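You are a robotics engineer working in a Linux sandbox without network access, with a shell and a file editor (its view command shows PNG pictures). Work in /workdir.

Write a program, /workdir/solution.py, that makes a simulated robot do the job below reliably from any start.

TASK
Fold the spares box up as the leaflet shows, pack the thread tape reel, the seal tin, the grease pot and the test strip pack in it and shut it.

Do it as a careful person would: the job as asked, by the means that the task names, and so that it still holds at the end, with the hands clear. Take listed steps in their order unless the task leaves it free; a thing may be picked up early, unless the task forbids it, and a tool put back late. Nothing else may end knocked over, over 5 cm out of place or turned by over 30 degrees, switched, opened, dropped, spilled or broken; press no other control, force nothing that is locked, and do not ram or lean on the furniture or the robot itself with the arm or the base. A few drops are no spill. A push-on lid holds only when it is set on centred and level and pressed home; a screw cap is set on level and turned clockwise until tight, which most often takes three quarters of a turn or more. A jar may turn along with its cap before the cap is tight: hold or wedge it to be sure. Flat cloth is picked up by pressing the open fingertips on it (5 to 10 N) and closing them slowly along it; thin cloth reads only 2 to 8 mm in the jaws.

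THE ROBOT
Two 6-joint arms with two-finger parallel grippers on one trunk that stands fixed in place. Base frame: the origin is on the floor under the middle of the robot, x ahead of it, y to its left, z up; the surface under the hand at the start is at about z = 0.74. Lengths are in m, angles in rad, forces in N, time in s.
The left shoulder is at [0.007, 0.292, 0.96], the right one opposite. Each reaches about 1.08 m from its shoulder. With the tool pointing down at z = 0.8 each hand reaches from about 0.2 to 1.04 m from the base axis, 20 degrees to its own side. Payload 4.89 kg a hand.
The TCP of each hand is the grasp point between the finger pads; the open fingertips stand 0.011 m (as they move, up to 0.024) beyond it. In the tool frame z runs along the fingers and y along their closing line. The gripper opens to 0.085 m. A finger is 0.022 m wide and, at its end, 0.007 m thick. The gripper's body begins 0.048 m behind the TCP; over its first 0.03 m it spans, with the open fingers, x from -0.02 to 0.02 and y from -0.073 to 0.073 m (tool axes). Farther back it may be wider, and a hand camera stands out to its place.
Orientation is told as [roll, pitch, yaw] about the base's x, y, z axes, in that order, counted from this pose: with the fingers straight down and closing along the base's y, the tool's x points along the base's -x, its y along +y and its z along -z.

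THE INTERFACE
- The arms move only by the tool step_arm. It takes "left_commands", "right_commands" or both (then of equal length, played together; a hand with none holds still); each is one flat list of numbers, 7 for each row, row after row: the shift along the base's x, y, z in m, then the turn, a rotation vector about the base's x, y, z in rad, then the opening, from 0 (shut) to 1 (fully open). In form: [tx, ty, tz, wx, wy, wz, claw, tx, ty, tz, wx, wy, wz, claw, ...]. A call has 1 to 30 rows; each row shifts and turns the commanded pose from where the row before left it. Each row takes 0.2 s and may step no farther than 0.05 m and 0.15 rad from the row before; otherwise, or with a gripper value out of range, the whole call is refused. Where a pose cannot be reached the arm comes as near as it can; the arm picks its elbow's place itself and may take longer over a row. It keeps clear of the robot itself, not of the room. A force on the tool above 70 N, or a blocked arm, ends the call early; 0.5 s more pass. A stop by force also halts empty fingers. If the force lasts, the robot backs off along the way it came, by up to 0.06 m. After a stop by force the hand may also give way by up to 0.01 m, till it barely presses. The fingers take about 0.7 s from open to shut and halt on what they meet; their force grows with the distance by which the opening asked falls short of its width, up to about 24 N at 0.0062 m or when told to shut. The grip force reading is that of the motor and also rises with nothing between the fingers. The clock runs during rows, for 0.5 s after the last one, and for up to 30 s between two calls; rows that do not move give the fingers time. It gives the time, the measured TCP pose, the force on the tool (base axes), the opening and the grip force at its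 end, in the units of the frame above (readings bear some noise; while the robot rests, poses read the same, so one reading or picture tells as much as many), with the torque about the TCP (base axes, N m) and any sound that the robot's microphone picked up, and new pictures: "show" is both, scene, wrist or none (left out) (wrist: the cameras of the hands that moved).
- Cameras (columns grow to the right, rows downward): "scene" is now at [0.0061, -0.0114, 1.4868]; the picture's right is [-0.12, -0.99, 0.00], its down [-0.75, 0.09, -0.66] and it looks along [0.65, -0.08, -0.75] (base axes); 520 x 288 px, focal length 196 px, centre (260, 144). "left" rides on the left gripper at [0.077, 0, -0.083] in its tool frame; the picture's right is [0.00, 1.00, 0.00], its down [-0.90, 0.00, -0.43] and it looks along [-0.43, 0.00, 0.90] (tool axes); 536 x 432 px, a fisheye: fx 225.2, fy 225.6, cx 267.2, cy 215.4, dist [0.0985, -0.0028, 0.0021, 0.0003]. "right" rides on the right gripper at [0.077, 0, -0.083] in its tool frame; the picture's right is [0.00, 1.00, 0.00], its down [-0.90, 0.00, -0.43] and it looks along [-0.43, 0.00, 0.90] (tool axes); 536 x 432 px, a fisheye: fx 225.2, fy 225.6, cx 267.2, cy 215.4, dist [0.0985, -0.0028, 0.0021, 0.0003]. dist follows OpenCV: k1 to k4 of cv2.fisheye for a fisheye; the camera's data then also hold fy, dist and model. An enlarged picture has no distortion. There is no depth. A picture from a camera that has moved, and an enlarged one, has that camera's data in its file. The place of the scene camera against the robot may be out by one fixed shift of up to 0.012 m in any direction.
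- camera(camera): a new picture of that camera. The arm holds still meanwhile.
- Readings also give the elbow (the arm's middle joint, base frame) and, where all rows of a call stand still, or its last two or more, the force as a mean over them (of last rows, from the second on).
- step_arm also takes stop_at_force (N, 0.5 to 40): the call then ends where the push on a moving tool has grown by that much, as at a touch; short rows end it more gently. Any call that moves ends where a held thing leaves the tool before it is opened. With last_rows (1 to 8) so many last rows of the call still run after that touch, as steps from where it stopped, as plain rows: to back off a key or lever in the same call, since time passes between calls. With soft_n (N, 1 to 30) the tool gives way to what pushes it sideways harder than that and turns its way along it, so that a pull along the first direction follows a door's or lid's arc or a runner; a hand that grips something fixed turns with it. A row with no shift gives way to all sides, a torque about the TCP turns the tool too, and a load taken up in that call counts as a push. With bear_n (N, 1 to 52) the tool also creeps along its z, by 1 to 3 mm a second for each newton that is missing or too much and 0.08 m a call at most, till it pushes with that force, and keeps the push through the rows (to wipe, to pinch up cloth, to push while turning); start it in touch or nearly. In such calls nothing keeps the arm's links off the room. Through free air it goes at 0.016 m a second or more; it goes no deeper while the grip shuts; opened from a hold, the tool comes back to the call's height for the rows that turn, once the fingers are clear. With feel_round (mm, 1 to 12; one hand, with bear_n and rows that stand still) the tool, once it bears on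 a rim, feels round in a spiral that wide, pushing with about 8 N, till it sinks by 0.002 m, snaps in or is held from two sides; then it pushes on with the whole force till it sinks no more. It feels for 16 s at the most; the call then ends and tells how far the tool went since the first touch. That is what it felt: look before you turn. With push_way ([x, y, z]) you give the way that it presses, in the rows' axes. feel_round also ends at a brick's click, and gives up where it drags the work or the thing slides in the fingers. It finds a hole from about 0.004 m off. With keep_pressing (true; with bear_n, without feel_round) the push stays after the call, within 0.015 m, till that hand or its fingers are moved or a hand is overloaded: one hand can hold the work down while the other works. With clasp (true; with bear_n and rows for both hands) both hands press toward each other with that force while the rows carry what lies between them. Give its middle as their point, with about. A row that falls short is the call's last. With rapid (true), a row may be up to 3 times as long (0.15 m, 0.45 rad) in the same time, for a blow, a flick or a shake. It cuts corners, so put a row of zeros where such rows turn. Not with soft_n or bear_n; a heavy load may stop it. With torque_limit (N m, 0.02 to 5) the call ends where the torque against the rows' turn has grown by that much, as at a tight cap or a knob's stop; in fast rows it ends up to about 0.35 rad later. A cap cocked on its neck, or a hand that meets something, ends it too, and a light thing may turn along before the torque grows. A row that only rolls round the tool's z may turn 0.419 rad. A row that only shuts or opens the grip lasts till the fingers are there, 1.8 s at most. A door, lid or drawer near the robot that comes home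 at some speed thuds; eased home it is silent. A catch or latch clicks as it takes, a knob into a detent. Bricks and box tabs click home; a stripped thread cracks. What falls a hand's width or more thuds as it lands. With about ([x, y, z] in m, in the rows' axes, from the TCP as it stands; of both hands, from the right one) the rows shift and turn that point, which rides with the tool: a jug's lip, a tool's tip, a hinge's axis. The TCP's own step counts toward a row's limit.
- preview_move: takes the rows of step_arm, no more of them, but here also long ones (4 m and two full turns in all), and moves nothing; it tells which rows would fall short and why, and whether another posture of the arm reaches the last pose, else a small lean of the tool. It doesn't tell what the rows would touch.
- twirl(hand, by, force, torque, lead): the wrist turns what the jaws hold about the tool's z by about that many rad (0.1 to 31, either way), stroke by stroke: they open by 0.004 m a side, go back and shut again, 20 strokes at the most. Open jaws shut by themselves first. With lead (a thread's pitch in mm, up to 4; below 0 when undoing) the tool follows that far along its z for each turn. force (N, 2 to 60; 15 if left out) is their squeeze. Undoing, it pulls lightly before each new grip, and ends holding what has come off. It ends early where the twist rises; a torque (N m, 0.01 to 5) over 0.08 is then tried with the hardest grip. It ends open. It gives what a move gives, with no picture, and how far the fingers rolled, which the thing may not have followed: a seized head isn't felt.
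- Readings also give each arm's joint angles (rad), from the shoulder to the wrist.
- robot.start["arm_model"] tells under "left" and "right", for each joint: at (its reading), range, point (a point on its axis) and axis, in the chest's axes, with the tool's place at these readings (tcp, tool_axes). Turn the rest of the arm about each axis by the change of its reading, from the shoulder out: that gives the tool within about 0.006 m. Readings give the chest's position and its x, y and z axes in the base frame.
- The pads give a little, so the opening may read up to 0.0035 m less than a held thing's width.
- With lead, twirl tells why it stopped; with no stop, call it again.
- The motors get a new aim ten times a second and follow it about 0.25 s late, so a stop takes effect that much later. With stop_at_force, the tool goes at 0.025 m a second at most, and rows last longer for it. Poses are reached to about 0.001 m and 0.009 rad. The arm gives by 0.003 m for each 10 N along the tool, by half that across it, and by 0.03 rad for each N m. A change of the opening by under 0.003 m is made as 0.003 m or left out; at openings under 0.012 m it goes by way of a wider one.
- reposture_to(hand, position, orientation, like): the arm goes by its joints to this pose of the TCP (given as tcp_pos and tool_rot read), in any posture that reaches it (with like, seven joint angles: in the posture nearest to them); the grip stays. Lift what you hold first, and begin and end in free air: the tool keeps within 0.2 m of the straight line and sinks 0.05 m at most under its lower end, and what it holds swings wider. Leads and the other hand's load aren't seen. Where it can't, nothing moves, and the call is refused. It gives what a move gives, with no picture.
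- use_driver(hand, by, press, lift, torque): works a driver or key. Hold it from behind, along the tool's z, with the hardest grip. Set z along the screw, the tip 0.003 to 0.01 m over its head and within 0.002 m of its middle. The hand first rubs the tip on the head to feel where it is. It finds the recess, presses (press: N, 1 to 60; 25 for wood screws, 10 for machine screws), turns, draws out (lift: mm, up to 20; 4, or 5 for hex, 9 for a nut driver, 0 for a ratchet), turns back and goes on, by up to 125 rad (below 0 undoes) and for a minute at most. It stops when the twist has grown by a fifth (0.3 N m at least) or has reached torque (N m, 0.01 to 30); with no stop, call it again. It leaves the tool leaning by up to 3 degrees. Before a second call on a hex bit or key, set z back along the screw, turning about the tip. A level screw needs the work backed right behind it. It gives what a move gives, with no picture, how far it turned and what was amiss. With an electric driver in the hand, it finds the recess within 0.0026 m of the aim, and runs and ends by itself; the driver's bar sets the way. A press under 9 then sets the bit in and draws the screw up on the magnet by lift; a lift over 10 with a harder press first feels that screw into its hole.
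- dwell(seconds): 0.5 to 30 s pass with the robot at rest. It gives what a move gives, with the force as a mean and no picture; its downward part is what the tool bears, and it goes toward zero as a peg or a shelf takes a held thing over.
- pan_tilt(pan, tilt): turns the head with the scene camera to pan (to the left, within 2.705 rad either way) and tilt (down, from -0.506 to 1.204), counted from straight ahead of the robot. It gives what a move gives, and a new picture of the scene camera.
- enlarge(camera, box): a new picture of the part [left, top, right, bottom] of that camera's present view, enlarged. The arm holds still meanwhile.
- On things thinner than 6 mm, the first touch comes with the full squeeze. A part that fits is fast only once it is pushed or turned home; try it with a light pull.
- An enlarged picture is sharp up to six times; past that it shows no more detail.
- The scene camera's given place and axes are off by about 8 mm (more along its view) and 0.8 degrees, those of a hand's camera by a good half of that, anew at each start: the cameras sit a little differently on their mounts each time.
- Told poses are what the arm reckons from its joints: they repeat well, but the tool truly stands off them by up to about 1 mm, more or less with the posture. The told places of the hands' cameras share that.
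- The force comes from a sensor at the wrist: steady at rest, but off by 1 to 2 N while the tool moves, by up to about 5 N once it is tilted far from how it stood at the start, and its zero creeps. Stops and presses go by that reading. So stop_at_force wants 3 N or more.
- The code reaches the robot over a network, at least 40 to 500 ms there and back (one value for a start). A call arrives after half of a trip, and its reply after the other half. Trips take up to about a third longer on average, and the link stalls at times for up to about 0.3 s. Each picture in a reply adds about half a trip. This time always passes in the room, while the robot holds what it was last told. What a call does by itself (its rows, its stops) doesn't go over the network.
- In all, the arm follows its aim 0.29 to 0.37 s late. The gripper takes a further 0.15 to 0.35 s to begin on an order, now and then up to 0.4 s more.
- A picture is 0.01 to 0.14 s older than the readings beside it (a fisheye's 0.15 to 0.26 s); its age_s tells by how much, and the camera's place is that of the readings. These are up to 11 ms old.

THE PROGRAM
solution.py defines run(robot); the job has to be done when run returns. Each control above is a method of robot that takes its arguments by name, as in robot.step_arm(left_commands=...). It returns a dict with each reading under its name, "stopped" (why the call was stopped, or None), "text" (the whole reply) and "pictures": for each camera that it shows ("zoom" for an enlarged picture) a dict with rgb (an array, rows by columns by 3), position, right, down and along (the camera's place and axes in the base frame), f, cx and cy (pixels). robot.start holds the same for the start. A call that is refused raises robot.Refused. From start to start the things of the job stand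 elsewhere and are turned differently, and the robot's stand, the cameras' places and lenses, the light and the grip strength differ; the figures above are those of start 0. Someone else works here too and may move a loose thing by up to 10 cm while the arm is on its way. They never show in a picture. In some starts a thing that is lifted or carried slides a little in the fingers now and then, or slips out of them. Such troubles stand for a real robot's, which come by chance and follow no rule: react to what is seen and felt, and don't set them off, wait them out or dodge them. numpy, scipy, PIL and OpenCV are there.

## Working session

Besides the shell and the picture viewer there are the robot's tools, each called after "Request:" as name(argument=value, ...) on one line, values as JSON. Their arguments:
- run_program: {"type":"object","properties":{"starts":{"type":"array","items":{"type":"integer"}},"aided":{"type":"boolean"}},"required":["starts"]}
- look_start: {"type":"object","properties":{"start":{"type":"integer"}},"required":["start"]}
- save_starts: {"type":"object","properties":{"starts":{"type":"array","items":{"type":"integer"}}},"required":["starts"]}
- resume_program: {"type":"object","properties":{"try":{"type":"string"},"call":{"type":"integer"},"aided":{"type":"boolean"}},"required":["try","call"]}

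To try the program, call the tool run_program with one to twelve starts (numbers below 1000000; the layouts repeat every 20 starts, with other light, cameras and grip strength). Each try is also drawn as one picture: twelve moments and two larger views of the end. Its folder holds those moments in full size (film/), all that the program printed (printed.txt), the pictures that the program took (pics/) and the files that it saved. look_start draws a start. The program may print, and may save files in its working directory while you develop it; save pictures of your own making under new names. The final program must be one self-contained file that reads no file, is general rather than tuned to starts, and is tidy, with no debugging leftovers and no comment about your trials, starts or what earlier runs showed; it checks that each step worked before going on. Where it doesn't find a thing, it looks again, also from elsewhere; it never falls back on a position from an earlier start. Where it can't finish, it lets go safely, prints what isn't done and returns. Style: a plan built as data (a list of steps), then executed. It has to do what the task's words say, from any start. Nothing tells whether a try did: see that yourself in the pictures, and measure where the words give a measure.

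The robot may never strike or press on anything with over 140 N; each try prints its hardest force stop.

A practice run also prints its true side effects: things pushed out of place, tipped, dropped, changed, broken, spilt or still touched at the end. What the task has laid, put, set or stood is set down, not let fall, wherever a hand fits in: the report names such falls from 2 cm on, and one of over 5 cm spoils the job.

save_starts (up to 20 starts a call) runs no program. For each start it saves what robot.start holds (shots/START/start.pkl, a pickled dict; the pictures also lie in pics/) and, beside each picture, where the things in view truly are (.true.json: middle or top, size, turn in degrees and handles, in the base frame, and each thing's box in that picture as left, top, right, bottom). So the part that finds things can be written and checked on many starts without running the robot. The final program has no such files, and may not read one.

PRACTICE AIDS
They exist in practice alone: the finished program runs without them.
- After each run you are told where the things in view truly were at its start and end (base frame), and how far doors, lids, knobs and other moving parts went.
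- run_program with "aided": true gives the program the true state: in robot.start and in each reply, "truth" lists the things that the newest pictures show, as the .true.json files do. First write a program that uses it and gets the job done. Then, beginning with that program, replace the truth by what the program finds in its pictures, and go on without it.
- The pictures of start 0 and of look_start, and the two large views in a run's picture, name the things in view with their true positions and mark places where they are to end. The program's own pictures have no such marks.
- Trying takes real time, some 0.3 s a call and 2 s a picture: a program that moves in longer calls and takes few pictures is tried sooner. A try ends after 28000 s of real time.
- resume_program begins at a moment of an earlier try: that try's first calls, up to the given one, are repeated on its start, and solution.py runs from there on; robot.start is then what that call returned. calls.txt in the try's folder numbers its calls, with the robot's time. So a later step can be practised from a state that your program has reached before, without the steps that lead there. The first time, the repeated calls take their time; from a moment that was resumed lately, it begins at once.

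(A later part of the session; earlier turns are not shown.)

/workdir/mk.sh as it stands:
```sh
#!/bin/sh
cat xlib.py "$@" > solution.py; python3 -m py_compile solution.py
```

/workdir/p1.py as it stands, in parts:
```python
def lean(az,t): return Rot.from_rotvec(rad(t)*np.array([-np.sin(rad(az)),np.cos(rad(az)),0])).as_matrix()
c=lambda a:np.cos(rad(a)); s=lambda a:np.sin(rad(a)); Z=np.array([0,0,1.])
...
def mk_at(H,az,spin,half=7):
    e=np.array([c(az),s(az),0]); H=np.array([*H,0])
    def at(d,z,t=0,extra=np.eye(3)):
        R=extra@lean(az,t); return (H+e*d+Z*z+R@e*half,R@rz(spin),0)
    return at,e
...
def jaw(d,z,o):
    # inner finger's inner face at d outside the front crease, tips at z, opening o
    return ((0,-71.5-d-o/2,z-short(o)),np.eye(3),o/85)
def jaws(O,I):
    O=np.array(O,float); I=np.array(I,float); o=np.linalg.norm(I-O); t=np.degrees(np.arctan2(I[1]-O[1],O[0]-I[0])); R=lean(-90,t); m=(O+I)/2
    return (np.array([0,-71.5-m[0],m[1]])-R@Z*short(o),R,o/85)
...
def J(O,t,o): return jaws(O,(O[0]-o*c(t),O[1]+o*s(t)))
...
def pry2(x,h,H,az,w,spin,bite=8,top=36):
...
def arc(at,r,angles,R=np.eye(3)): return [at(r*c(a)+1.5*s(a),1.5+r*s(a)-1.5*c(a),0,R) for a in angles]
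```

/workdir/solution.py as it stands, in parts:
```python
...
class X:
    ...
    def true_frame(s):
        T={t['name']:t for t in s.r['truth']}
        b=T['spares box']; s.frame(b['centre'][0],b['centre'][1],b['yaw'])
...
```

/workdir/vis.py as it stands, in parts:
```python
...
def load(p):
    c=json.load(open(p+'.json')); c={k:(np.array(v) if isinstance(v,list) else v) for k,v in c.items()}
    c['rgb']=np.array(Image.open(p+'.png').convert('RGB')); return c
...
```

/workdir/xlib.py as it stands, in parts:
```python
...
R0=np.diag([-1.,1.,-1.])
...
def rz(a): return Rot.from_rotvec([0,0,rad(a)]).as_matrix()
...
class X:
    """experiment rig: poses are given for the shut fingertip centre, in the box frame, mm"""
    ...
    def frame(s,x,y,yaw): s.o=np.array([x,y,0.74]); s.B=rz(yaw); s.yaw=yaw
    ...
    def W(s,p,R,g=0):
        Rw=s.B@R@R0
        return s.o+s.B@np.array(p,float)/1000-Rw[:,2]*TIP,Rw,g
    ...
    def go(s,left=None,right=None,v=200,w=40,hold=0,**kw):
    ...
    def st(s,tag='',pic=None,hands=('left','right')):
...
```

Request:
resume_program(try="029_start9", call=38, aided=true)

```text
start 9: the program ran to its end; ended at 191 s after 39 calls; force stops 0; side effects: sb box is still touched; picture: runs/030_start9/film.png
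truly, at the start (base frame, m): spares box middle [0.627, 0.001, 0.741], turned 0.0 degrees; thread tape reel middle [0.667, -0.489, 0.752], turned 63.0 degrees; spares box inside top [0.627, 0.002, 0.743], turned 0.0 degrees; seal tin middle [0.709, -0.404, 0.753], turned 63.0 degrees; grease pot middle [0.577, -0.445, 0.753], turned 63.0 degrees; test strip pack middle [0.615, -0.357, 0.752], turned 63.0 degrees; spares box left side middle [0.522, 0.001, 0.741], turned to -0.0 degrees (shut 90.0, open 0.0); spares box left front ear middle [0.522, -0.096, 0.741], turned to -0.0 degrees (shut 90.0, open 0.0); spares box left back ear middle [0.523, 0.096, 0.741], turned to 0.0 degrees (shut 90.0, open 0.0); spares box front wall middle [0.627, -0.095, 0.741], turned to -0.0 degrees (shut 90.0, open 0.0); spares box wall top middle [0.627, -0.121, 0.741], turned to -0.0 degrees (shut 90.0, open 0.0); spares box inner wall middle [0.626, -0.148, 0.741], turned to 0.0 degrees (shut 90.0, open 0.0); spares box back wall middle [0.628, 0.096, 0.741], turned to -0.0 degrees (shut 90.0, open 0.0); spares box left lid wing middle [0.533, 0.189, 0.741], turned to 0.0 degrees (shut 90.0, open 0.0); spares box right side middle [0.732, 0.0, 0.741], turned to -0.0 degrees (shut 90.0, open 0.0); spares box right front ear middle [0.732, -0.097, 0.741], turned to -0.0 degrees (shut 90.0, open 0.0)
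truly, at the end (base frame, m): spares box middle [0.628, 0.002, 0.741], turned 0.0 degrees; thread tape reel middle [0.667, -0.489, 0.752], turned 63.0 degrees; spares box inside top [0.628, 0.004, 0.743], turned 0.0 degrees; seal tin middle [0.709, -0.404, 0.753], turned 63.0 degrees; grease pot middle [0.577, -0.445, 0.753], turned 63.0 degrees; test strip pack middle [0.615, -0.357, 0.752], turned 63.0 degrees; spares box inner wall middle [0.628, -0.081, 0.797], turned to 72.7 degrees (shut 90.0, open 0.0); spares box back wall middle [0.628, 0.097, 0.741], turned to 0.0 degrees (shut 90.0, open 0.0); spares box wall top middle [0.627, -0.1, 0.782], turned to 25.7 degrees (shut 90.0, open 0.0); spares box left back ear middle [0.569, 0.076, 0.768], turned to 77.5 degrees (shut 90.0, open 0.0); spares box right back ear middle [0.687, 0.075, 0.768], turned to 79.2 degrees (shut 90.0, open 0.0); spares box front wall middle [0.628, -0.085, 0.76], turned to 51.4 degrees (shut 90.0, open 0.0); spares box left side middle [0.543, 0.002, 0.765], turned to 83.1 degrees (shut 90.0, open 0.0); spares box right side middle [0.712, 0.002, 0.765], turned to 82.2 degrees (shut 90.0, open 0.0); spares box left front ear middle [0.572, -0.07, 0.768], turned to 81.9 degrees (shut 90.0, open 0.0); spares box right front ear middle [0.684, -0.071, 0.769], turned to 81.2 degrees (shut 90.0, open 0.0)
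truly, parts that move: spares box left side turns from 90 (shut) to 0 (open) degrees: -0 at the start, -0 to 142 on the way, 83.1 at the end; spares box left front ear turns from 90 (shut) to 0 (open) degrees: -0 at the start, -16.6 to 134.2 on the way, 81.9 at the end; spares box left back ear turns from 90 (shut) to 0 (open) degrees: 0 at the start, -16.6 to 136.1 on the way, 77.5 at the end; spares box front wall turns from 90 (shut) to 0 (open) degrees: -0 at the start, -0 to 90.5 on the way, 51.4 at the end; spares box wall top turns from 90 (shut) to 0 (open) degrees: -0 at the start, -0 to 53.9 on the way, 25.7 at the end; spares box inner wall turns from 90 (shut) to 0 (open) degrees: 0 at the start, -0.1 to 129.4 on the way, 72.7 at the end; spares box back wall turns from 90 (shut) to 0 (open) degrees: -0 at the start, -0.1 to -0 on the way, 0 at the end; spares box left lid wing turns from 90 (shut) to 0 (open) degrees: 0 at the start, 0 to 0 on the way, 0 at the end
pry z0=-0.3 ['r39.5 e47.3 f21.6 fz2.6 dz0.9 tilt0.8'] f=17.4 t131 LS=82 RS=81 LFE=76 RFE=76 LBE=78 RBE=79 WT=15 IW=21 box[0,1,2] 0 tilt0
second t134 R[-0.1,-159.3,38.2] F[-3.4,-10.9,10.5] LS=82 RS=81 LFE=76 RFE=76 LBE=78 RBE=79 WT=10 IW=47 box[0,2,2] 0 tilt0
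over t139 R[-0.1,-106.8,25.1] F[0.1,-3.0,1.9] LS=82 RS=81 LFE=76 RFE=76 LBE=78 RBE=79 WT=11 IW=129 box[0,2,2] 0 tilt0
hold t147 LS=82 RS=81 LFE=76 RFE=76 LBE=78 RBE=79 WT=1 IW=72 box[0,1,1] 0 tilt0
corner t152 R[0.8,-136.7,0.3] F[0.8,-18.0,3.8] LS=82 RS=81 LFE=76 RFE=76 LBE=78 RBE=79 WT=3 IW=92 box[0,1,1] 0 tilt0
up t157 R[0.1,-86.6,32.0] F[0.7,-2.6,2.0] LS=77 RS=76 LFE=88 RFE=88 LBE=78 RBE=79 FW=86 WT=1 IW=72 box[0,1,1] 0 tilt0
out o50/50 g0 t164 R[-0.1,-119.6,40.6] F[-1.3,-0.4,2.3] LS=77 RS=76 LFE=76 RFE=76 LBE=78 RBE=79 FW=41 WT=1 IW=72 box[0,1,1] 0 tilt0
(-24, 72)o49/49 g2 t170 R[0.2,-60.4,50.8] F[-1.0,-3.6,0.9] LS=76 RS=75 LFE=87 RFE=86 LBE=78 RBE=79 FW=80 WT=2 IW=73 box[0,0,1] 0 tilt0
(-29, 61)o44/44 g1 t172 R[0.2,-57.0,45.8] F[-0.5,-1.4,5.3] LS=76 RS=76 LFE=90 RFE=91 LBE=78 RBE=79 FW=87 WT=2 IW=79 box[0,0,1] 0 tilt0
(-31, 52)o40/39 g4 t174 R[0.4,-54.9,44.5] F[-1.7,-0.9,9.5] LS=78 RS=78 LFE=92 RFE=94 LBE=78 RBE=79 FW=89 WT=2 IW=89 box[0,0,1] 0 tilt0
   (left tool)
(-30, 42)o34/34 g2 t178 R[1.3,-56.2,35.5] F[1.6,-1.9,6.1] LS=81 RS=81 LFE=90 RFE=90 LBE=78 RBE=79 FW=90 WT=6 IW=106 box[1,0,1] 0 tilt0
(-25, 32)o31/26 g12 t179 R[0.9,-57.8,34.5] F[-1.7,2.2,14.4] LS=82 RS=82 LFE=90 RFE=90 LBE=78 RBE=79 FW=90 WT=10 IW=112 box[1,0,1] 0 tilt0
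(-19, 25)o26/19 g22 t182 R[0.7,-60.0,31.7] F[-2.3,3.5,18.5] LS=84 RS=84 LFE=90 RFE=90 LBE=78 RBE=79 FW=90 WT=18 IW=117 box[1,0,1] 0 tilt0
(-13, 20)o22/13 g25 t184 R[0.7,-62.2,28.6] F[-2.7,4.3,19.3] LS=86 RS=86 LFE=90 RFE=90 LBE=78 RBE=79 FW=90 WT=30 IW=120 box[1,0,1] 0 tilt0
(-8, 17)o11/8 g12 t186 R[0.6,-67.3,22.5] F[-1.5,-2.4,11.7] LS=88 RS=88 LFE=90 RFE=90 LBE=78 RBE=79 FW=90 WT=54 IW=122 box[1,0,1] 0 tilt0
end t190 L[0.6,18.1,8.0] F[3.2,1.0,42.7] R[-0.0,-67.8,79.2] F[0.4,-0.3,0.0] LS=83 RS=82 LFE=82 RFE=81 LBE=78 RBE=79 FW=51 WT=26 IW=73 box[1,0,1] 0 tilt0
```

```bash
cd /workdir && tail -8 runs/030*/calls.txt | tr '\n' ';'; cat > e3.py <<'EOF'
def run(robot):
    x=X(robot); x.frame(0.6275,0.002,0); h='right'; go=lambda p,**k:x.go(right=p,**k); H=(h,)
    LH=lean(90,32)@rz(-90); x.p['left'],x.R['left'],_=x.W((-5,18,-10),LH)
    x.p[h],x.R[h],x.g[h]=x.W(*jaws((0,17),(-8,17)))
    g=lambda:f"o{x.r['right_opening']*1000:.0f}/{x.g[h]*85:.0f} g{x.r['right_grip_force']:.0f}"
    for O,I in (((0,13),(-8,13)),((0,9),(-8,9)),((0,5),(-8,5))):
        if go([jaws(O,I)],v=20,w=25,hold=2): return
        x.st(str(I)+g(),None,H)
    go([jaw(-16,15,25)],hold=3); x.st('open',None,H); go([jaw(-16,80,25)]); x.st('end','z')
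EOF
./mk.sh p1.py e3.py
```

```text
70 182.0 s step_arm;71 183.6 s step_arm;72 183.9 s enlarge;73 186.4 s step_arm;74 186.8 s enlarge;75 188.8 s step_arm;76 190.2 s step_arm;77 190.6 s enlarge;
```

Request:
resume_program(try="030_start9", call=74, aided=true)

```text
start 9: the program ran to its end; ended at 196 s after 7 calls; force stops 0; side effects: sb box is still touched; picture: runs/031_start9/film.png
truly, at the start (base frame, m): spares box middle [0.627, 0.001, 0.741], turned 0.0 degrees; thread tape reel middle [0.667, -0.489, 0.752], turned 63.0 degrees; spares box inside top [0.627, 0.002, 0.743], turned 0.0 degrees; seal tin middle [0.709, -0.404, 0.753], turned 63.0 degrees; grease pot middle [0.577, -0.445, 0.753], turned 63.0 degrees; test strip pack middle [0.615, -0.357, 0.752], turned 63.0 degrees; spares box left side middle [0.522, 0.001, 0.741], turned to -0.0 degrees (shut 90.0, open 0.0); spares box left front ear middle [0.522, -0.096, 0.741], turned to -0.0 degrees (shut 90.0, open 0.0); spares box left back ear middle [0.523, 0.096, 0.741], turned to 0.0 degrees (shut 90.0, open 0.0); spares box front wall middle [0.627, -0.095, 0.741], turned to -0.0 degrees (shut 90.0, open 0.0); spares box wall top middle [0.627, -0.121, 0.741], turned to -0.0 degrees (shut 90.0, open 0.0); spares box inner wall middle [0.626, -0.148, 0.741], turned to 0.0 degrees (shut 90.0, open 0.0); spares box back wall middle [0.628, 0.096, 0.741], turned to -0.0 degrees (shut 90.0, open 0.0); spares box left lid wing middle [0.533, 0.189, 0.741], turned to 0.0 degrees (shut 90.0, open 0.0); spares box right side middle [0.732, 0.0, 0.741], turned to -0.0 degrees (shut 90.0, open 0.0); spares box right front ear middle [0.732, -0.097, 0.741], turned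 to -0.0 degrees (shut 90.0, open 0.0)
truly, at the end (base frame, m): spares box middle [0.628, 0.002, 0.741], turned 0.0 degrees; thread tape reel middle [0.667, -0.489, 0.752], turned 63.0 degrees; spares box inside top [0.628, 0.004, 0.743], turned 0.0 degrees; seal tin middle [0.709, -0.404, 0.753], turned 63.0 degrees; grease pot middle [0.577, -0.445, 0.753], turned 63.0 degrees; test strip pack middle [0.615, -0.357, 0.752], turned 63.0 degrees; spares box inner wall middle [0.627, -0.078, 0.795], turned to 72.7 degrees (shut 90.0, open 0.0); spares box back wall middle [0.628, 0.097, 0.741], turned to 0.0 degrees (shut 90.0, open 0.0); spares box wall top middle [0.627, -0.099, 0.782], turned to 31.7 degrees (shut 90.0, open 0.0); spares box left back ear middle [0.569, 0.076, 0.768], turned to 77.5 degrees (shut 90.0, open 0.0); spares box right back ear middle [0.687, 0.075, 0.768], turned to 79.2 degrees (shut 90.0, open 0.0); spares box front wall middle [0.627, -0.084, 0.76], turned to 51.6 degrees (shut 90.0, open 0.0); spares box left side middle [0.543, 0.002, 0.765], turned to 83.1 degrees (shut 90.0, open 0.0); spares box right side middle [0.712, 0.002, 0.765], turned to 82.2 degrees (shut 90.0, open 0.0); spares box left front ear middle [0.572, -0.07, 0.768], turned to 82.0 degrees (shut 90.0, open 0.0); spares box right front ear middle [0.684, -0.071, 0.769], turned to 81.3 degrees (shut 90.0, open 0.0)
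truly, parts that move: spares box left side turns from 90 (shut) to 0 (open) degrees: -0 at the start, -0 to 87.9 on the way, 83.1 at the end; spares box left front ear turns from 90 (shut) to 0 (open) degrees: -0 at the start, -0 to 93.5 on the way, 82 at the end; spares box left back ear turns from 90 (shut) to 0 (open) degrees: 0 at the start, 0 to 77.5 on the way, 77.5 at the end; spares box front wall turns from 90 (shut) to 0 (open) degrees: -0 at the start, -0 to 90.5 on the way, 51.6 at the end; spares box wall top turns from 90 (shut) to 0 (open) degrees: -0 at the start, -0 to 59.2 on the way, 31.7 at the end; spares box inner wall turns from 90 (shut) to 0 (open) degrees: 0 at the start, -0.1 to 129.4 on the way, 72.7 at the end; spares box back wall turns from 90 (shut) to 0 (open) degrees: -0 at the start, -0.1 to -0 on the way, 0 at the end; spares box left lid wing turns from 90 (shut) to 0 (open) degrees: 0 at the start, 0 to 0 on the way, 0 at the end
(-8, 13)o10/8 g6 t189 R[0.3,-68.0,17.3] F[1.7,-2.1,10.0] LS=88 RS=88 LFE=90 RFE=90 LBE=78 RBE=79 FW=90 WT=57 IW=120 box[1,0,1] 0 tilt0
(-8, 9)o10/8 g5 t190 R[0.0,-68.0,13.0] F[1.9,-2.4,8.2] LS=88 RS=88 LFE=90 RFE=90 LBE=78 RBE=79 FW=90 WT=59 IW=120 box[1,0,1] 0 tilt0
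(-8, 5)o10/8 g5 t192 R[0.3,-67.9,8.7] F[-0.1,-3.8,8.7] LS=88 RS=88 LFE=90 RFE=90 LBE=78 RBE=79 FW=90 WT=59 IW=120 box[1,0,1] 0 tilt0
open t194 R[-1.5,-67.7,13.7] F[0.2,2.4,-1.3] LS=88 RS=88 LFE=90 RFE=90 LBE=78 RBE=79 FW=90 WT=48 IW=117 box[1,0,1] 0 tilt0
end t195 L[-0.3,18.0,7.8] F[3.4,0.7,42.7] R[-0.9,-68.1,79.8] F[0.7,0.0,0.3] LS=83 RS=82 LFE=82 RFE=81 LBE=78 RBE=79 FW=52 WT=32 IW=73 box[1,0,1] 0 tilt0
```

```bash
cd /workdir && cat > clr.py <<'EOF'
# clearance between two grippers (tip mm, R in box axes, opening mm)
exec(open('/workdir/xlib.py').read()); exec(open('/workdir/p1.py').read())
from scipy.spatial import cKDTree
def cloud(p,R,o=0):
    B=[(-11,11,13+o/2,0,38),(-14,14,28+o/2,38,50),(-17,17,44+o*.3,50,66),(-20,20,63+o*.12,66,100),(-37,37,42,90,160),(-42,42,42,160,260),(55,100,23,95,150),(30,60,15,130,160)]
    P=np.concatenate([np.stack(np.meshgrid(np.linspace(a,b,9),np.linspace(-y,y,15),-np.linspace(z0,z1,9)),-1).reshape(-1,3) for a,b,y,z0,z1 in B])
    return np.array(p)+P@(R@R0).T
def gap(A,B): return round(float(cKDTree(cloud(*A)).query(cloud(*B))[0].min()))
EOF
python3 - <<'EOF'
exec(open('/workdir/clr.py').read())
import pickle
m=pickle.load(open('/workdir/shots/9/start.pkl','rb'))['arm_model']
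print({h:[(j['at'],j['range']) for j in m[h]['joints']] if 'joints' in m[h] else str(m[h])[:900] for h in m})
for xr,lr in ((0,0),(-30,0),(-20,20)):
    A=((xr,-68,17),lean(180,lr),10)
    print(xr,lr,[(az,t,sp,gap(A,((55,-66,50),lean(az,t)@rz(sp)))) for az,t,sp in ((90,15,-90),(45,25,-90),(45,20,-135),(0,15,-135),(0,10,180),(0,25,-90))])
EOF
```

```text
{'left': "{'at': [0.62186, 0.31119, 0.0, 1.57202, 1.88321, 1.57115, 0.62204], 'range': [[-2.96706, 2.96706], [-1.65806, 1.95477], [0.0, 0.0], [0.03491, 2.86234], [-1.15192, 4.76475], [-2.96706, 2.96706], [-3.05433, 3.05433]], 'point': [[0.06, 0.42, 0.0], [-0.0204, 0.3078, 0.0], [-0.0204, 0.3078, 0.0], [0.1617, 0.3385, 0.4046], [0.4649, 0.1212, 0.2841], [0.3909, 0.018, 0.2841], [0.4722, -0.0403, 0.1841]], 'axis': [[0.0, 0.0, -1.0], [0.5826, 0.8128, 0.0], [0.0, 0.0, 0.0], [0.5826, 0.8128, 0.0], [-0.5826, -0.8128, 0.0], [0.8128, -0.5826, 0.0], [-0.0002, -0.0003, 1.0]], 'slides': [False, False, False, False, False, False, False], 'tcp': [0.4722, -0.0402, 0.0421], 'tool_axes': [[-1.0, -0.0001, -0.0002], [-0.0001, 1.0, 0.0003], [0.0002, 0.0003, -1.0]]}", 'right': "{'at': [-0.36739, -0.46269, 0.0, 2.10714, 1.64515, 1.57097, -0.36757], 'range': [[-2.96706, 2.96706], [-1.65806, 1.95477], [0.0, 0.0], [0.03491, 2.86234], [-1.15192, 4.76475], [-2.96706, 2.96706], [-3.05433, 3.05433]], 'point': [[0.06, -0.42, 0.0], [0.1096, -0.2912, 0.0], [0.1096, -0.2912, 0.0], [-0.1145, -0.3453, 0.3803], [0.2503, -0.4857, 0.3515], [0.2959, -0.3672, 0.3515], [0.3893, -0.4032, 0.2516]], 'axis': [[0.0, 0.0, 1.0], [0.3592, 0.9333, 0.0], [0.0, 0.0, 0.0], [0.3592, 0.9333, 0.0], [-0.3592, -0.9333, 0.0], [-0.9333, 0.3592, -0.0008], [0.0007, -0.0005, -1.0]], 'slides': [False, False, False, False, False, False, False], 'tcp': [0.3894, -0.4032, 0.1095], 'tool_axes':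 [[-1.0, -0.0002, -0.0007], [-0.0002, 1.0, -0.0005], [0.0007, -0.0005, -1.0]]}"}
0 0 [(90, 15, -90, 0), (45, 25, -90, 0), (45, 20, -135, 1), (0, 15, -135, 1), (0, 10, 180, 2), (0, 25, -90, 0)]
-30 0 [(90, 15, -90, 1), (45, 25, -90, 7), (45, 20, -135, 10), (0, 15, -135, 10), (0, 10, 180, 27), (0, 25, -90, 19)]
-20 20 [(90, 15, -90, 8), (45, 25, -90, 31), (45, 20, -135, 30), (0, 15, -135, 35), (0, 10, 180, 58), (0, 25, -90, 47)]
```

```bash
cd /workdir && grep -n "16[3-5]\." runs/030*/calls.txt | tr '\n' ';'; cat > e3.py <<'EOF'
def run(robot):
    x=X(robot); x.frame(0.6275,0.002,0); h='right'; H=(h,)
    go=lambda P,**k:x.go(right=[(np.array(p)+[-30,0,0],R@lean(180,8),g) for p,R,g in P],**k)
    LH=lean(90,32)@rz(-90); x.p['left'],x.R['left'],_=x.W((-5,18,-10),LH)
    g=lambda:f"o{x.r['right_opening']*1000:.0f}/{x.g[h]*85:.0f} g{x.r['right_grip_force']:.0f}"
    go([J((65,22),55,50),J((30,25),55,50)],v=60)
    go([jaws(O,I) for O,I in (((5,33),(-24,72)),((3,31),(-29,61)),((1,30),(-31,52)),((0,27),(-30,42)))],v=30,w=20); x.st('half'+g(),None,H)
    go([jaws(O,I) for O,I in (((0,24),(-25,32)),((0,22),(-19,25)),((0,19),(-13,20)),((1,15),(-7,15)))],v=15,w=20,hold=3); x.st('in'+g(),'z',H)
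    LP=lean(0,10)@rz(-179)
    x.go(left=[((0,25,30),LH,0),((40,30,85),LH,0),((70,0,85),LP,0),((55,-67,70),LP,0)]); x.st('above','z')
    for z in (50,45,40,36):
        x.go(left=[((55,-67,z),LP,0)],v=25,hold=1); x.st(str(z))
    go([jaw(-16,15,25)],hold=3); x.go(left=[((55,-67,80),LP,0)]); x.st('open',None,H); go([jaw(-16,80,25)]); x.st('end','z')
EOF
./mk.sh p1.py e3.py
```

```text
59:59 164.4 s step_arm;60:60 164.8 s enlarge;
```

Request:
resume_program(try="030_start9", call=60, aided=true)

```text
start 9: the program ran to its end; ended at 196 s after 16 calls; force stops 0; side effects: none; picture: runs/032_start9/film.png
truly, at the start (base frame, m): spares box middle [0.627, 0.001, 0.741], turned 0.0 degrees; thread tape reel middle [0.667, -0.489, 0.752], turned 63.0 degrees; spares box inside top [0.627, 0.002, 0.743], turned 0.0 degrees; seal tin middle [0.709, -0.404, 0.753], turned 63.0 degrees; grease pot middle [0.577, -0.445, 0.753], turned 63.0 degrees; test strip pack middle [0.615, -0.357, 0.752], turned 63.0 degrees; spares box left side middle [0.522, 0.001, 0.741], turned to -0.0 degrees (shut 90.0, open 0.0); spares box left front ear middle [0.522, -0.096, 0.741], turned to -0.0 degrees (shut 90.0, open 0.0); spares box left back ear middle [0.523, 0.096, 0.741], turned to 0.0 degrees (shut 90.0, open 0.0); spares box front wall middle [0.627, -0.095, 0.741], turned to -0.0 degrees (shut 90.0, open 0.0); spares box wall top middle [0.627, -0.121, 0.741], turned to -0.0 degrees (shut 90.0, open 0.0); spares box inner wall middle [0.626, -0.148, 0.741], turned to 0.0 degrees (shut 90.0, open 0.0); spares box back wall middle [0.628, 0.096, 0.741], turned to -0.0 degrees (shut 90.0, open 0.0); spares box left lid wing middle [0.533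, 0.189, 0.741], turned to 0.0 degrees (shut 90.0, open 0.0); spares box right side middle [0.732, 0.0, 0.741], turned to -0.0 degrees (shut 90.0, open 0.0); spares box right front ear middle [0.732, -0.097, 0.741], turned to -0.0 degrees (shut 90.0, open 0.0)
truly, at the end (base frame, m): spares box middle [0.63, 0.001, 0.742], turned -1.0 degrees; thread tape reel middle [0.667, -0.489, 0.752], turned 63.0 degrees; spares box inside top [0.63, 0.003, 0.743], turned -1.0 degrees; seal tin middle [0.709, -0.404, 0.753], turned 63.0 degrees; grease pot middle [0.577, -0.445, 0.753], turned 63.0 degrees; test strip pack middle [0.615, -0.357, 0.752], turned 63.0 degrees; spares box wall top middle [0.629, -0.067, 0.789], turned to 83.9 degrees (shut 90.0, open 0.0); spares box right front ear middle [0.682, -0.068, 0.766], turned to 89.6 degrees (shut 90.0, open 0.0); spares box left front ear middle [0.577, -0.067, 0.766], turned to 89.6 degrees (shut 90.0, open 0.0); spares box inner wall middle [0.629, -0.064, 0.766], turned to 95.2 degrees (shut 90.0, open 0.0); spares box front wall middle [0.629, -0.071, 0.765], turned to 89.4 degrees (shut 90.0, open 0.0); spares box right side middle [0.712, 0.0, 0.765], turned to 88.9 degrees (shut 90.0, open 0.0); spares box left side middle [0.548, 0.002, 0.765], turned to 88.9 degrees (shut 90.0, open 0.0); spares box right back ear middle [0.687, 0.074, 0.766], turned to 79.2 degrees (shut 90.0, open 0.0); spares box left back ear middle [0.575, 0.076, 0.766], turned to 77.5 degrees (shut 90.0, open 0.0); spares box back wall middle [0.631, 0.096, 0.742], turned to -0.1 degrees (shut 90.0, open 0.0)
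truly, parts that move: spares box left side turns from 90 (shut) to 0 (open) degrees: -0 at the start, -0 to 88.9 on the way, 88.9 at the end; spares box left front ear turns from 90 (shut) to 0 (open) degrees: -0 at the start, -0 to 94.7 on the way, 89.6 at the end; spares box left back ear turns from 90 (shut) to 0 (open) degrees: 0 at the start, 0 to 77.5 on the way, 77.5 at the end; spares box front wall turns from 90 (shut) to 0 (open) degrees: -0 at the start, -0 to 91.2 on the way, 89.4 at the end; spares box wall top turns from 90 (shut) to 0 (open) degrees: -0 at the start, -0 to 83.9 on the way, 83.9 at the end; spares box inner wall turns from 90 (shut) to 0 (open) degrees: 0 at the start, -0.1 to 129.4 on the way, 95.2 at the end; spares box back wall turns from 90 (shut) to 0 (open) degrees: -0 at the start, -0.7 to -0 on the way, -0.1 at the end; spares box left lid wing turns from 90 (shut) to 0 (open) degrees: 0 at the start, 0 to 0 on the way, 0 at the end
   (left tool)
halfo35/34 g4 t173 R[-28.7,-56.6,41.2] F[-1.6,-5.1,17.0] LS=81 RS=81 LFE=94 RFE=94 LBE=78 RBE=79 FW=91 WT=7 IW=96 box[1,0,1] 0 tilt0
ino18/8 g24 t177 R[-30.0,-64.1,25.2] F[-4.3,7.7,20.1] LS=87 RS=87 LFE=90 RFE=90 LBE=78 RBE=79 FW=91 WT=54 IW=122 box[1,0,1] 0 tilt0
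above t183 L[55.7,-66.6,68.0] F[0.3,0.5,1.0] R[-28.9,-68.1,17.6] F[-0.7,0.3,6.7] LS=88 RS=88 LFE=90 RFE=90 LBE=78 RBE=79 FW=90 WT=60 IW=120 box[1,0,2] 0 tilt0
50 t185 L[55.3,-66.7,53.7] F[-2.1,1.9,12.9] R[-28.8,-68.1,17.6] F[0.0,-0.7,6.1] LS=88 RS=88 LFE=90 RFE=90 LBE=78 RBE=79 FW=90 WT=60 IW=120 BW=-0 box[1,0,2] 0 tilt0
45 t187 L[55.5,-67.0,53.4] F[-4.6,2.8,21.7] R[-28.7,-68.2,17.6] F[0.9,-1.0,6.3] LS=88 RS=88 LFE=90 RFE=90 LBE=78 RBE=79 FW=90 WT=60 IW=119 BW=-1 box[1,0,2] 0 tilt0
40 t188 L[56.1,-67.4,53.5] F[-7.4,4.4,31.6] R[-28.4,-68.4,17.5] F[2.3,-1.4,4.9] LS=88 RS=88 LFE=90 RFE=90 LBE=78 RBE=79 FW=90 WT=61 IW=119 BW=-1 box[2,0,2] 0 tilt0
36 t190 L[56.4,-67.8,53.3] F[-9.5,5.5,37.7] R[-28.2,-68.6,17.6] F[3.5,-1.9,4.3] LS=88 RS=88 LFE=90 RFE=90 LBE=78 RBE=79 FW=90 WT=62 IW=118 BW=-1 box[2,0,2] 0 tilt1
   | heard: click, click
open t194 R[-29.9,-68.1,13.5] F[0.4,-0.5,0.0] LS=89 RS=89 LFE=90 RFE=90 LBE=78 RBE=79 FW=89 WT=84 IW=95 box[3,-1,2] -1 tilt0
end t195 L[55.7,-67.2,78.8] F[0.5,0.3,1.0] R[-29.7,-67.7,78.8] F[0.4,-0.4,-0.3] LS=89 RS=89 LFE=90 RFE=90 LBE=78 RBE=79 FW=89 WT=84 IW=95 box[3,-1,2] -1 tilt0
```

```bash
cd /workdir && tail -1 runs/032*/calls.txt
cp runs/030*/solution.py /tmp/s30.py; sed -n '/^def run/,$p' /tmp/s30.py > e_roll1.py; cp e3.py e_roll2.py
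cat > e4.py <<'EOF'
def run(robot):
    x=X(robot); x.frame(0.630,0.001,-0.8); h='left'; H=(h,); go=lambda p,**k:x.go(left=p,**k)
    RH=lean(-90,28)@rz(90)
    x.go(left=[((60,100,110),rz(-90),0),((-130,200,110),rz(0),0)],right=[((-20,-70,110),rz(45),0),((0,60,110),RH,0)],w=42)
    x.go(right=[((0,157,90),RH,0),((0,157,20),RH,0)]); x.go(right=[((-4,154,-10),RH,0)],v=30); x.st('hold','z')
    for sx in (-1,1):
        at,ok,edge=pry2(x,h,(sx*77.3,200),90-90*sx,35.7,0)
        go(arc(at,26,np.linspace(90,168,6),lean(90,6)),v=60,hold=20)
        x.st('over','z',(h,)); go(arc(at,26,np.linspace(168,60,6))+[at(25,70)],v=100)
    go([((60,290,80),rz(-90),0)])
    at,ok,edge=pry2(x,h,(0,252),90,38,-90)
    go(arc(at,27,np.linspace(90,188,7)),v=60,hold=24)
    x.st('over','z',(h,)); go(arc(at,27,np.linspace(188,60,7))+[at(25,70)],v=100); x.st('rel','left',())
    x.go(right=[((0,157,90),RH,0),((0,5,90),RH,0),((0,5,20),RH,0)]); x.go(right=[((-4,3,-6),RH,0)],v=30); x.st('hold','z')
    x.true_frame(); at,e=mk_at((0,71.5),90,-90,11)
    go([at(195,40),at(195,6)]); go([at(190,-.6),at(177,-0.9)],v=40,hold=1); x.st('corner',None,H)
    go([at(177*c(a)+2*s(a),177*s(a)) for a in (4,10,20,30)],v=60); x.st('30','z',H)
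    go([at(185,70),at(190,8,25),at(150,8,25)]); x.st('under',None,H)
    go([at(150*c(a),150*s(a),25) for a in (15,30,45,60,75,90,98)],v=100,hold=10); x.st('up','z',H)
    go([at(150*c(a),150*s(a),25) for a in (75,60,45,35)]+[at(190,100,25)],v=150); x.st('rel','z',H)
EOF
./mk.sh p1.py e4.py
```

```text
76 195.6 s enlarge
```

Request:
resume_program(try="032_start9", call=76, aided=true)

```text
start 9: the program ran to its end; ended at 310 s after 47 calls; force stops 1, the hardest at 70 N; side effects: sb box is still touched; picture: runs/033_start9/film.png
truly, at the start (base frame, m): spares box middle [0.627, 0.001, 0.741], turned 0.0 degrees; thread tape reel middle [0.667, -0.489, 0.752], turned 63.0 degrees; spares box inside top [0.627, 0.002, 0.743], turned 0.0 degrees; seal tin middle [0.709, -0.404, 0.753], turned 63.0 degrees; grease pot middle [0.577, -0.445, 0.753], turned 63.0 degrees; test strip pack middle [0.615, -0.357, 0.752], turned 63.0 degrees; spares box left side middle [0.522, 0.001, 0.741], turned to -0.0 degrees (shut 90.0, open 0.0); spares box left front ear middle [0.522, -0.096, 0.741], turned to -0.0 degrees (shut 90.0, open 0.0); spares box left back ear middle [0.523, 0.096, 0.741], turned to 0.0 degrees (shut 90.0, open 0.0); spares box front wall middle [0.627, -0.095, 0.741], turned to -0.0 degrees (shut 90.0, open 0.0); spares box wall top middle [0.627, -0.121, 0.741], turned to -0.0 degrees (shut 90.0, open 0.0); spares box inner wall middle [0.626, -0.148, 0.741], turned to 0.0 degrees (shut 90.0, open 0.0); spares box back wall middle [0.628, 0.096, 0.741], turned to -0.0 degrees (shut 90.0, open 0.0); spares box left lid wing middle [0.533, 0.189, 0.741], turned to 0.0 degrees (shut 90.0, open 0.0); spares box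 right side middle [0.732, 0.0, 0.741], turned to -0.0 degrees (shut 90.0, open 0.0); spares box right front ear middle [0.732, -0.097, 0.741], turned to -0.0 degrees (shut 90.0, open 0.0)
truly, at the end (base frame, m): spares box middle [0.629, -0.038, 0.741], turned 0.0 degrees; spares box inside top [0.629, -0.036, 0.743], turned 0.0 degrees; test strip pack middle [0.615, -0.357, 0.752], turned 63.0 degrees; spares box left back ear middle [0.573, 0.037, 0.765], turned to 77.4 degrees (shut 90.0, open 0.0); spares box back wall middle [0.63, 0.058, 0.743], turned to 2.8 degrees (shut 90.0, open 0.0); spares box right back ear middle [0.686, 0.035, 0.765], turned to 79.0 degrees (shut 90.0, open 0.0); spares box left side middle [0.547, -0.037, 0.765], turned to 88.8 degrees (shut 90.0, open 0.0); spares box right side middle [0.711, -0.038, 0.765], turned to 88.9 degrees (shut 90.0, open 0.0); spares box inner wall middle [0.629, -0.102, 0.766], turned to 95.3 degrees (shut 90.0, open 0.0); spares box wall top middle [0.629, -0.106, 0.789], turned to 83.8 degrees (shut 90.0, open 0.0); spares box front wall middle [0.629, -0.109, 0.765], turned to 89.4 degrees (shut 90.0, open 0.0); spares box lid flap middle [0.63, 0.16, 0.847], turned to 102.2 degrees (shut 90.0, open 0.0); spares box lid middle [0.63, 0.129, 0.79], turned to 41.4 degrees (shut 90.0, open 0.0); spares box left lid wing middle [0.554, 0.119, 0.805], turned to 93.6 degrees (shut 90.0, open 0.0); spares box right lid wing middle [0.706, 0.118, 0.805], turned to 92.5 degrees (shut 90.0, open 0.0); red tea towel middle [0.836, 0.476, 0.762], its own corners [[0.876, 0.458, 0.741], [0.931, 0.389, 0.784], [0.776, 0.451, 0.741], [0.836, 0.593, 0.741]], 21% lying open
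truly, parts that move: spares box left side turns from 90 (shut) to 0 (open) degrees: -0 at the start, -0 to 88.9 on the way, 88.8 at the end; spares box left front ear turns from 90 (shut) to 0 (open) degrees: -0 at the start, -0 to 94.7 on the way, 89.6 at the end; spares box left back ear turns from 90 (shut) to 0 (open) degrees: 0 at the start, 0 to 77.6 on the way, 77.4 at the end; spares box front wall turns from 90 (shut) to 0 (open) degrees: -0 at the start, -0 to 91.2 on the way, 89.4 at the end; spares box wall top turns from 90 (shut) to 0 (open) degrees: -0 at the start, -0 to 83.9 on the way, 83.8 at the end; spares box inner wall turns from 90 (shut) to 0 (open) degrees: 0 at the start, 0 to 122.6 on the way, 95.3 at the end; spares box back wall turns from 90 (shut) to 0 (open) degrees: -0 at the start, -0.7 to 17.4 on the way, 2.8 at the end; spares box left lid wing turns from 90 (shut) to 0 (open) degrees: 0 at the start, 0 to 160.8 on the way, 93.6 at the end
S=89 LFE=90 RFE=90 LBE=78 RBE=79 FW=89 WT=84 IW=95 LW=26 box[0,-1,2] -1 tilt0
second t222 L[-107.9,200.1,27.1] F[-9.2,0.6,5.3] LS=89 RS=89 LFE=90 RFE=90 LBE=78 RBE=79 FW=89 WT=84 IW=95 LW=53 box[0,-1,2] -1 tilt0
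over t228 L[-62.0,200.2,10.1] F[0.1,-0.2,5.6] LS=89 RS=89 LFE=90 RFE=90 LBE=78 RBE=79 FW=89 WT=84 IW=95 LW=161 box[0,-1,2] -1 tilt0
pry z0=-0.1 ['r27.7 e35.5 f21.1 fz1.9 dz0.1 tilt0.5'] f=16.8 t243 LS=89 RS=89 LFE=90 RFE=90 LBE=78 RBE=79 FW=89 WT=84 IW=95 LW=94 RW=30 box[-2,-1,2] 1 tilt0
second t246 L[108.0,200.3,27.8] F[7.1,2.1,3.3] LS=89 RS=89 LFE=90 RFE=90 LBE=78 RBE=79 FW=89 WT=84 IW=95 LW=94 RW=55 box[-2,-1,2] 1 tilt0
over t253 L[63.4,200.3,10.8] F[0.9,2.2,5.1] LS=89 RS=89 LFE=90 RFE=90 LBE=78 RBE=79 FW=89 WT=84 IW=95 LW=94 RW=159 box[-2,-1,2] 1 tilt0
pry z0=-0.5 ['r30.0 e37.0 f17.5 fz-0.1 dz0.6 tilt0.9'] f=15.3 t270 LS=89 RS=89 LFE=90 RFE=90 LBE=78 RBE=79 FW=89 WT=84 IW=95 LW=94 RW=92 FL=32 box[-1,-1,2] 1 tilt0
second t273 L[0.3,284.0,27.6] F[-0.9,4.6,0.6] LS=89 RS=89 LFE=90 RFE=90 LBE=78 RBE=79 FW=89 WT=84 IW=95 LW=94 RW=92 FL=56 box[-1,-1,2] 1 tilt0
over t281 L[1.3,237.1,5.7] F[-3.1,2.5,15.5] LS=89 RS=89 LFE=90 RFE=90 LBE=78 RBE=79 FW=89 WT=84 IW=95 LW=94 RW=92 FL=172 box[-1,-1,2] 1 tilt0
rel t285 LS=89 RS=89 LFE=90 LBE=78 RBE=79 FW=89 WT=84 IW=95 LW=94 RW=92 FL=102 box[-1,-1,2] 1 tilt0
hold t290 L[-0.1,289.1,70.0] F[0.5,0.3,0.3] R[-2.4,3.5,7.8] F[-1.7,0.5,30.8] LS=89 RS=89 LFE=90 LBE=78 RBE=79 FW=89 WT=84 IW=95 LW=94 RW=92 FL=102 box[-1,-1,1] 1 tilt0
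corner t294 L[0.8,263.1,0.0] F[-1.6,10.3,2.8] LS=89 RS=89 LFE=90 LBE=78 RBE=79 FW=89 WT=84 IW=95 LW=94 RW=92 FL=102 box[0,0,1] 0 tilt0
30 t297 L[0.1,238.4,87.8] F[1.4,2.2,0.4] LS=89 RS=89 LFE=90 LBE=78 RBE=79 FW=89 WT=84 IW=95 BW=17 LID=16 LW=94 RW=92 FL=103 box[0,0,1] 0 tilt0
   | stops so far: 1, the hardest at 70 N
   | stopped in row 6 (left hand): the force on the tool passed its limit at 70 N (the readings are from after the stop); the commanded pose is now the measured one
under t300 L[1.1,263.9,4.4] F[-0.6,0.2,1.9] LS=89 RS=89 LFE=90 LBE=78 RBE=79 FW=89 WT=84 IW=95 BW=3 LID=1 LW=94 RW=92 FL=102 box[0,-1,1] 0 tilt0
   | stops so far: 1, the hardest at 70 N
up t306 L[-0.2,61.3,144.1] F[-0.5,2.0,2.1] LS=89 RS=89 LFE=90 LBE=77 RBE=79 FW=89 WT=84 IW=95 BW=14 LID=85 LW=94 RW=92 FL=102 box[0,-38,1] 0 tilt0
   | stops so far: 1, the hardest at 70 N
rel t309 L[-0.1,271.5,95.7] F[-0.3,0.5,2.3] LS=89 RS=89 LFE=90 LBE=77 RBE=79 FW=89 WT=84 IW=95 BW=3 LID=41 LW=94 RW=92 FL=102 box[0,-38,1] 0 tilt0
```

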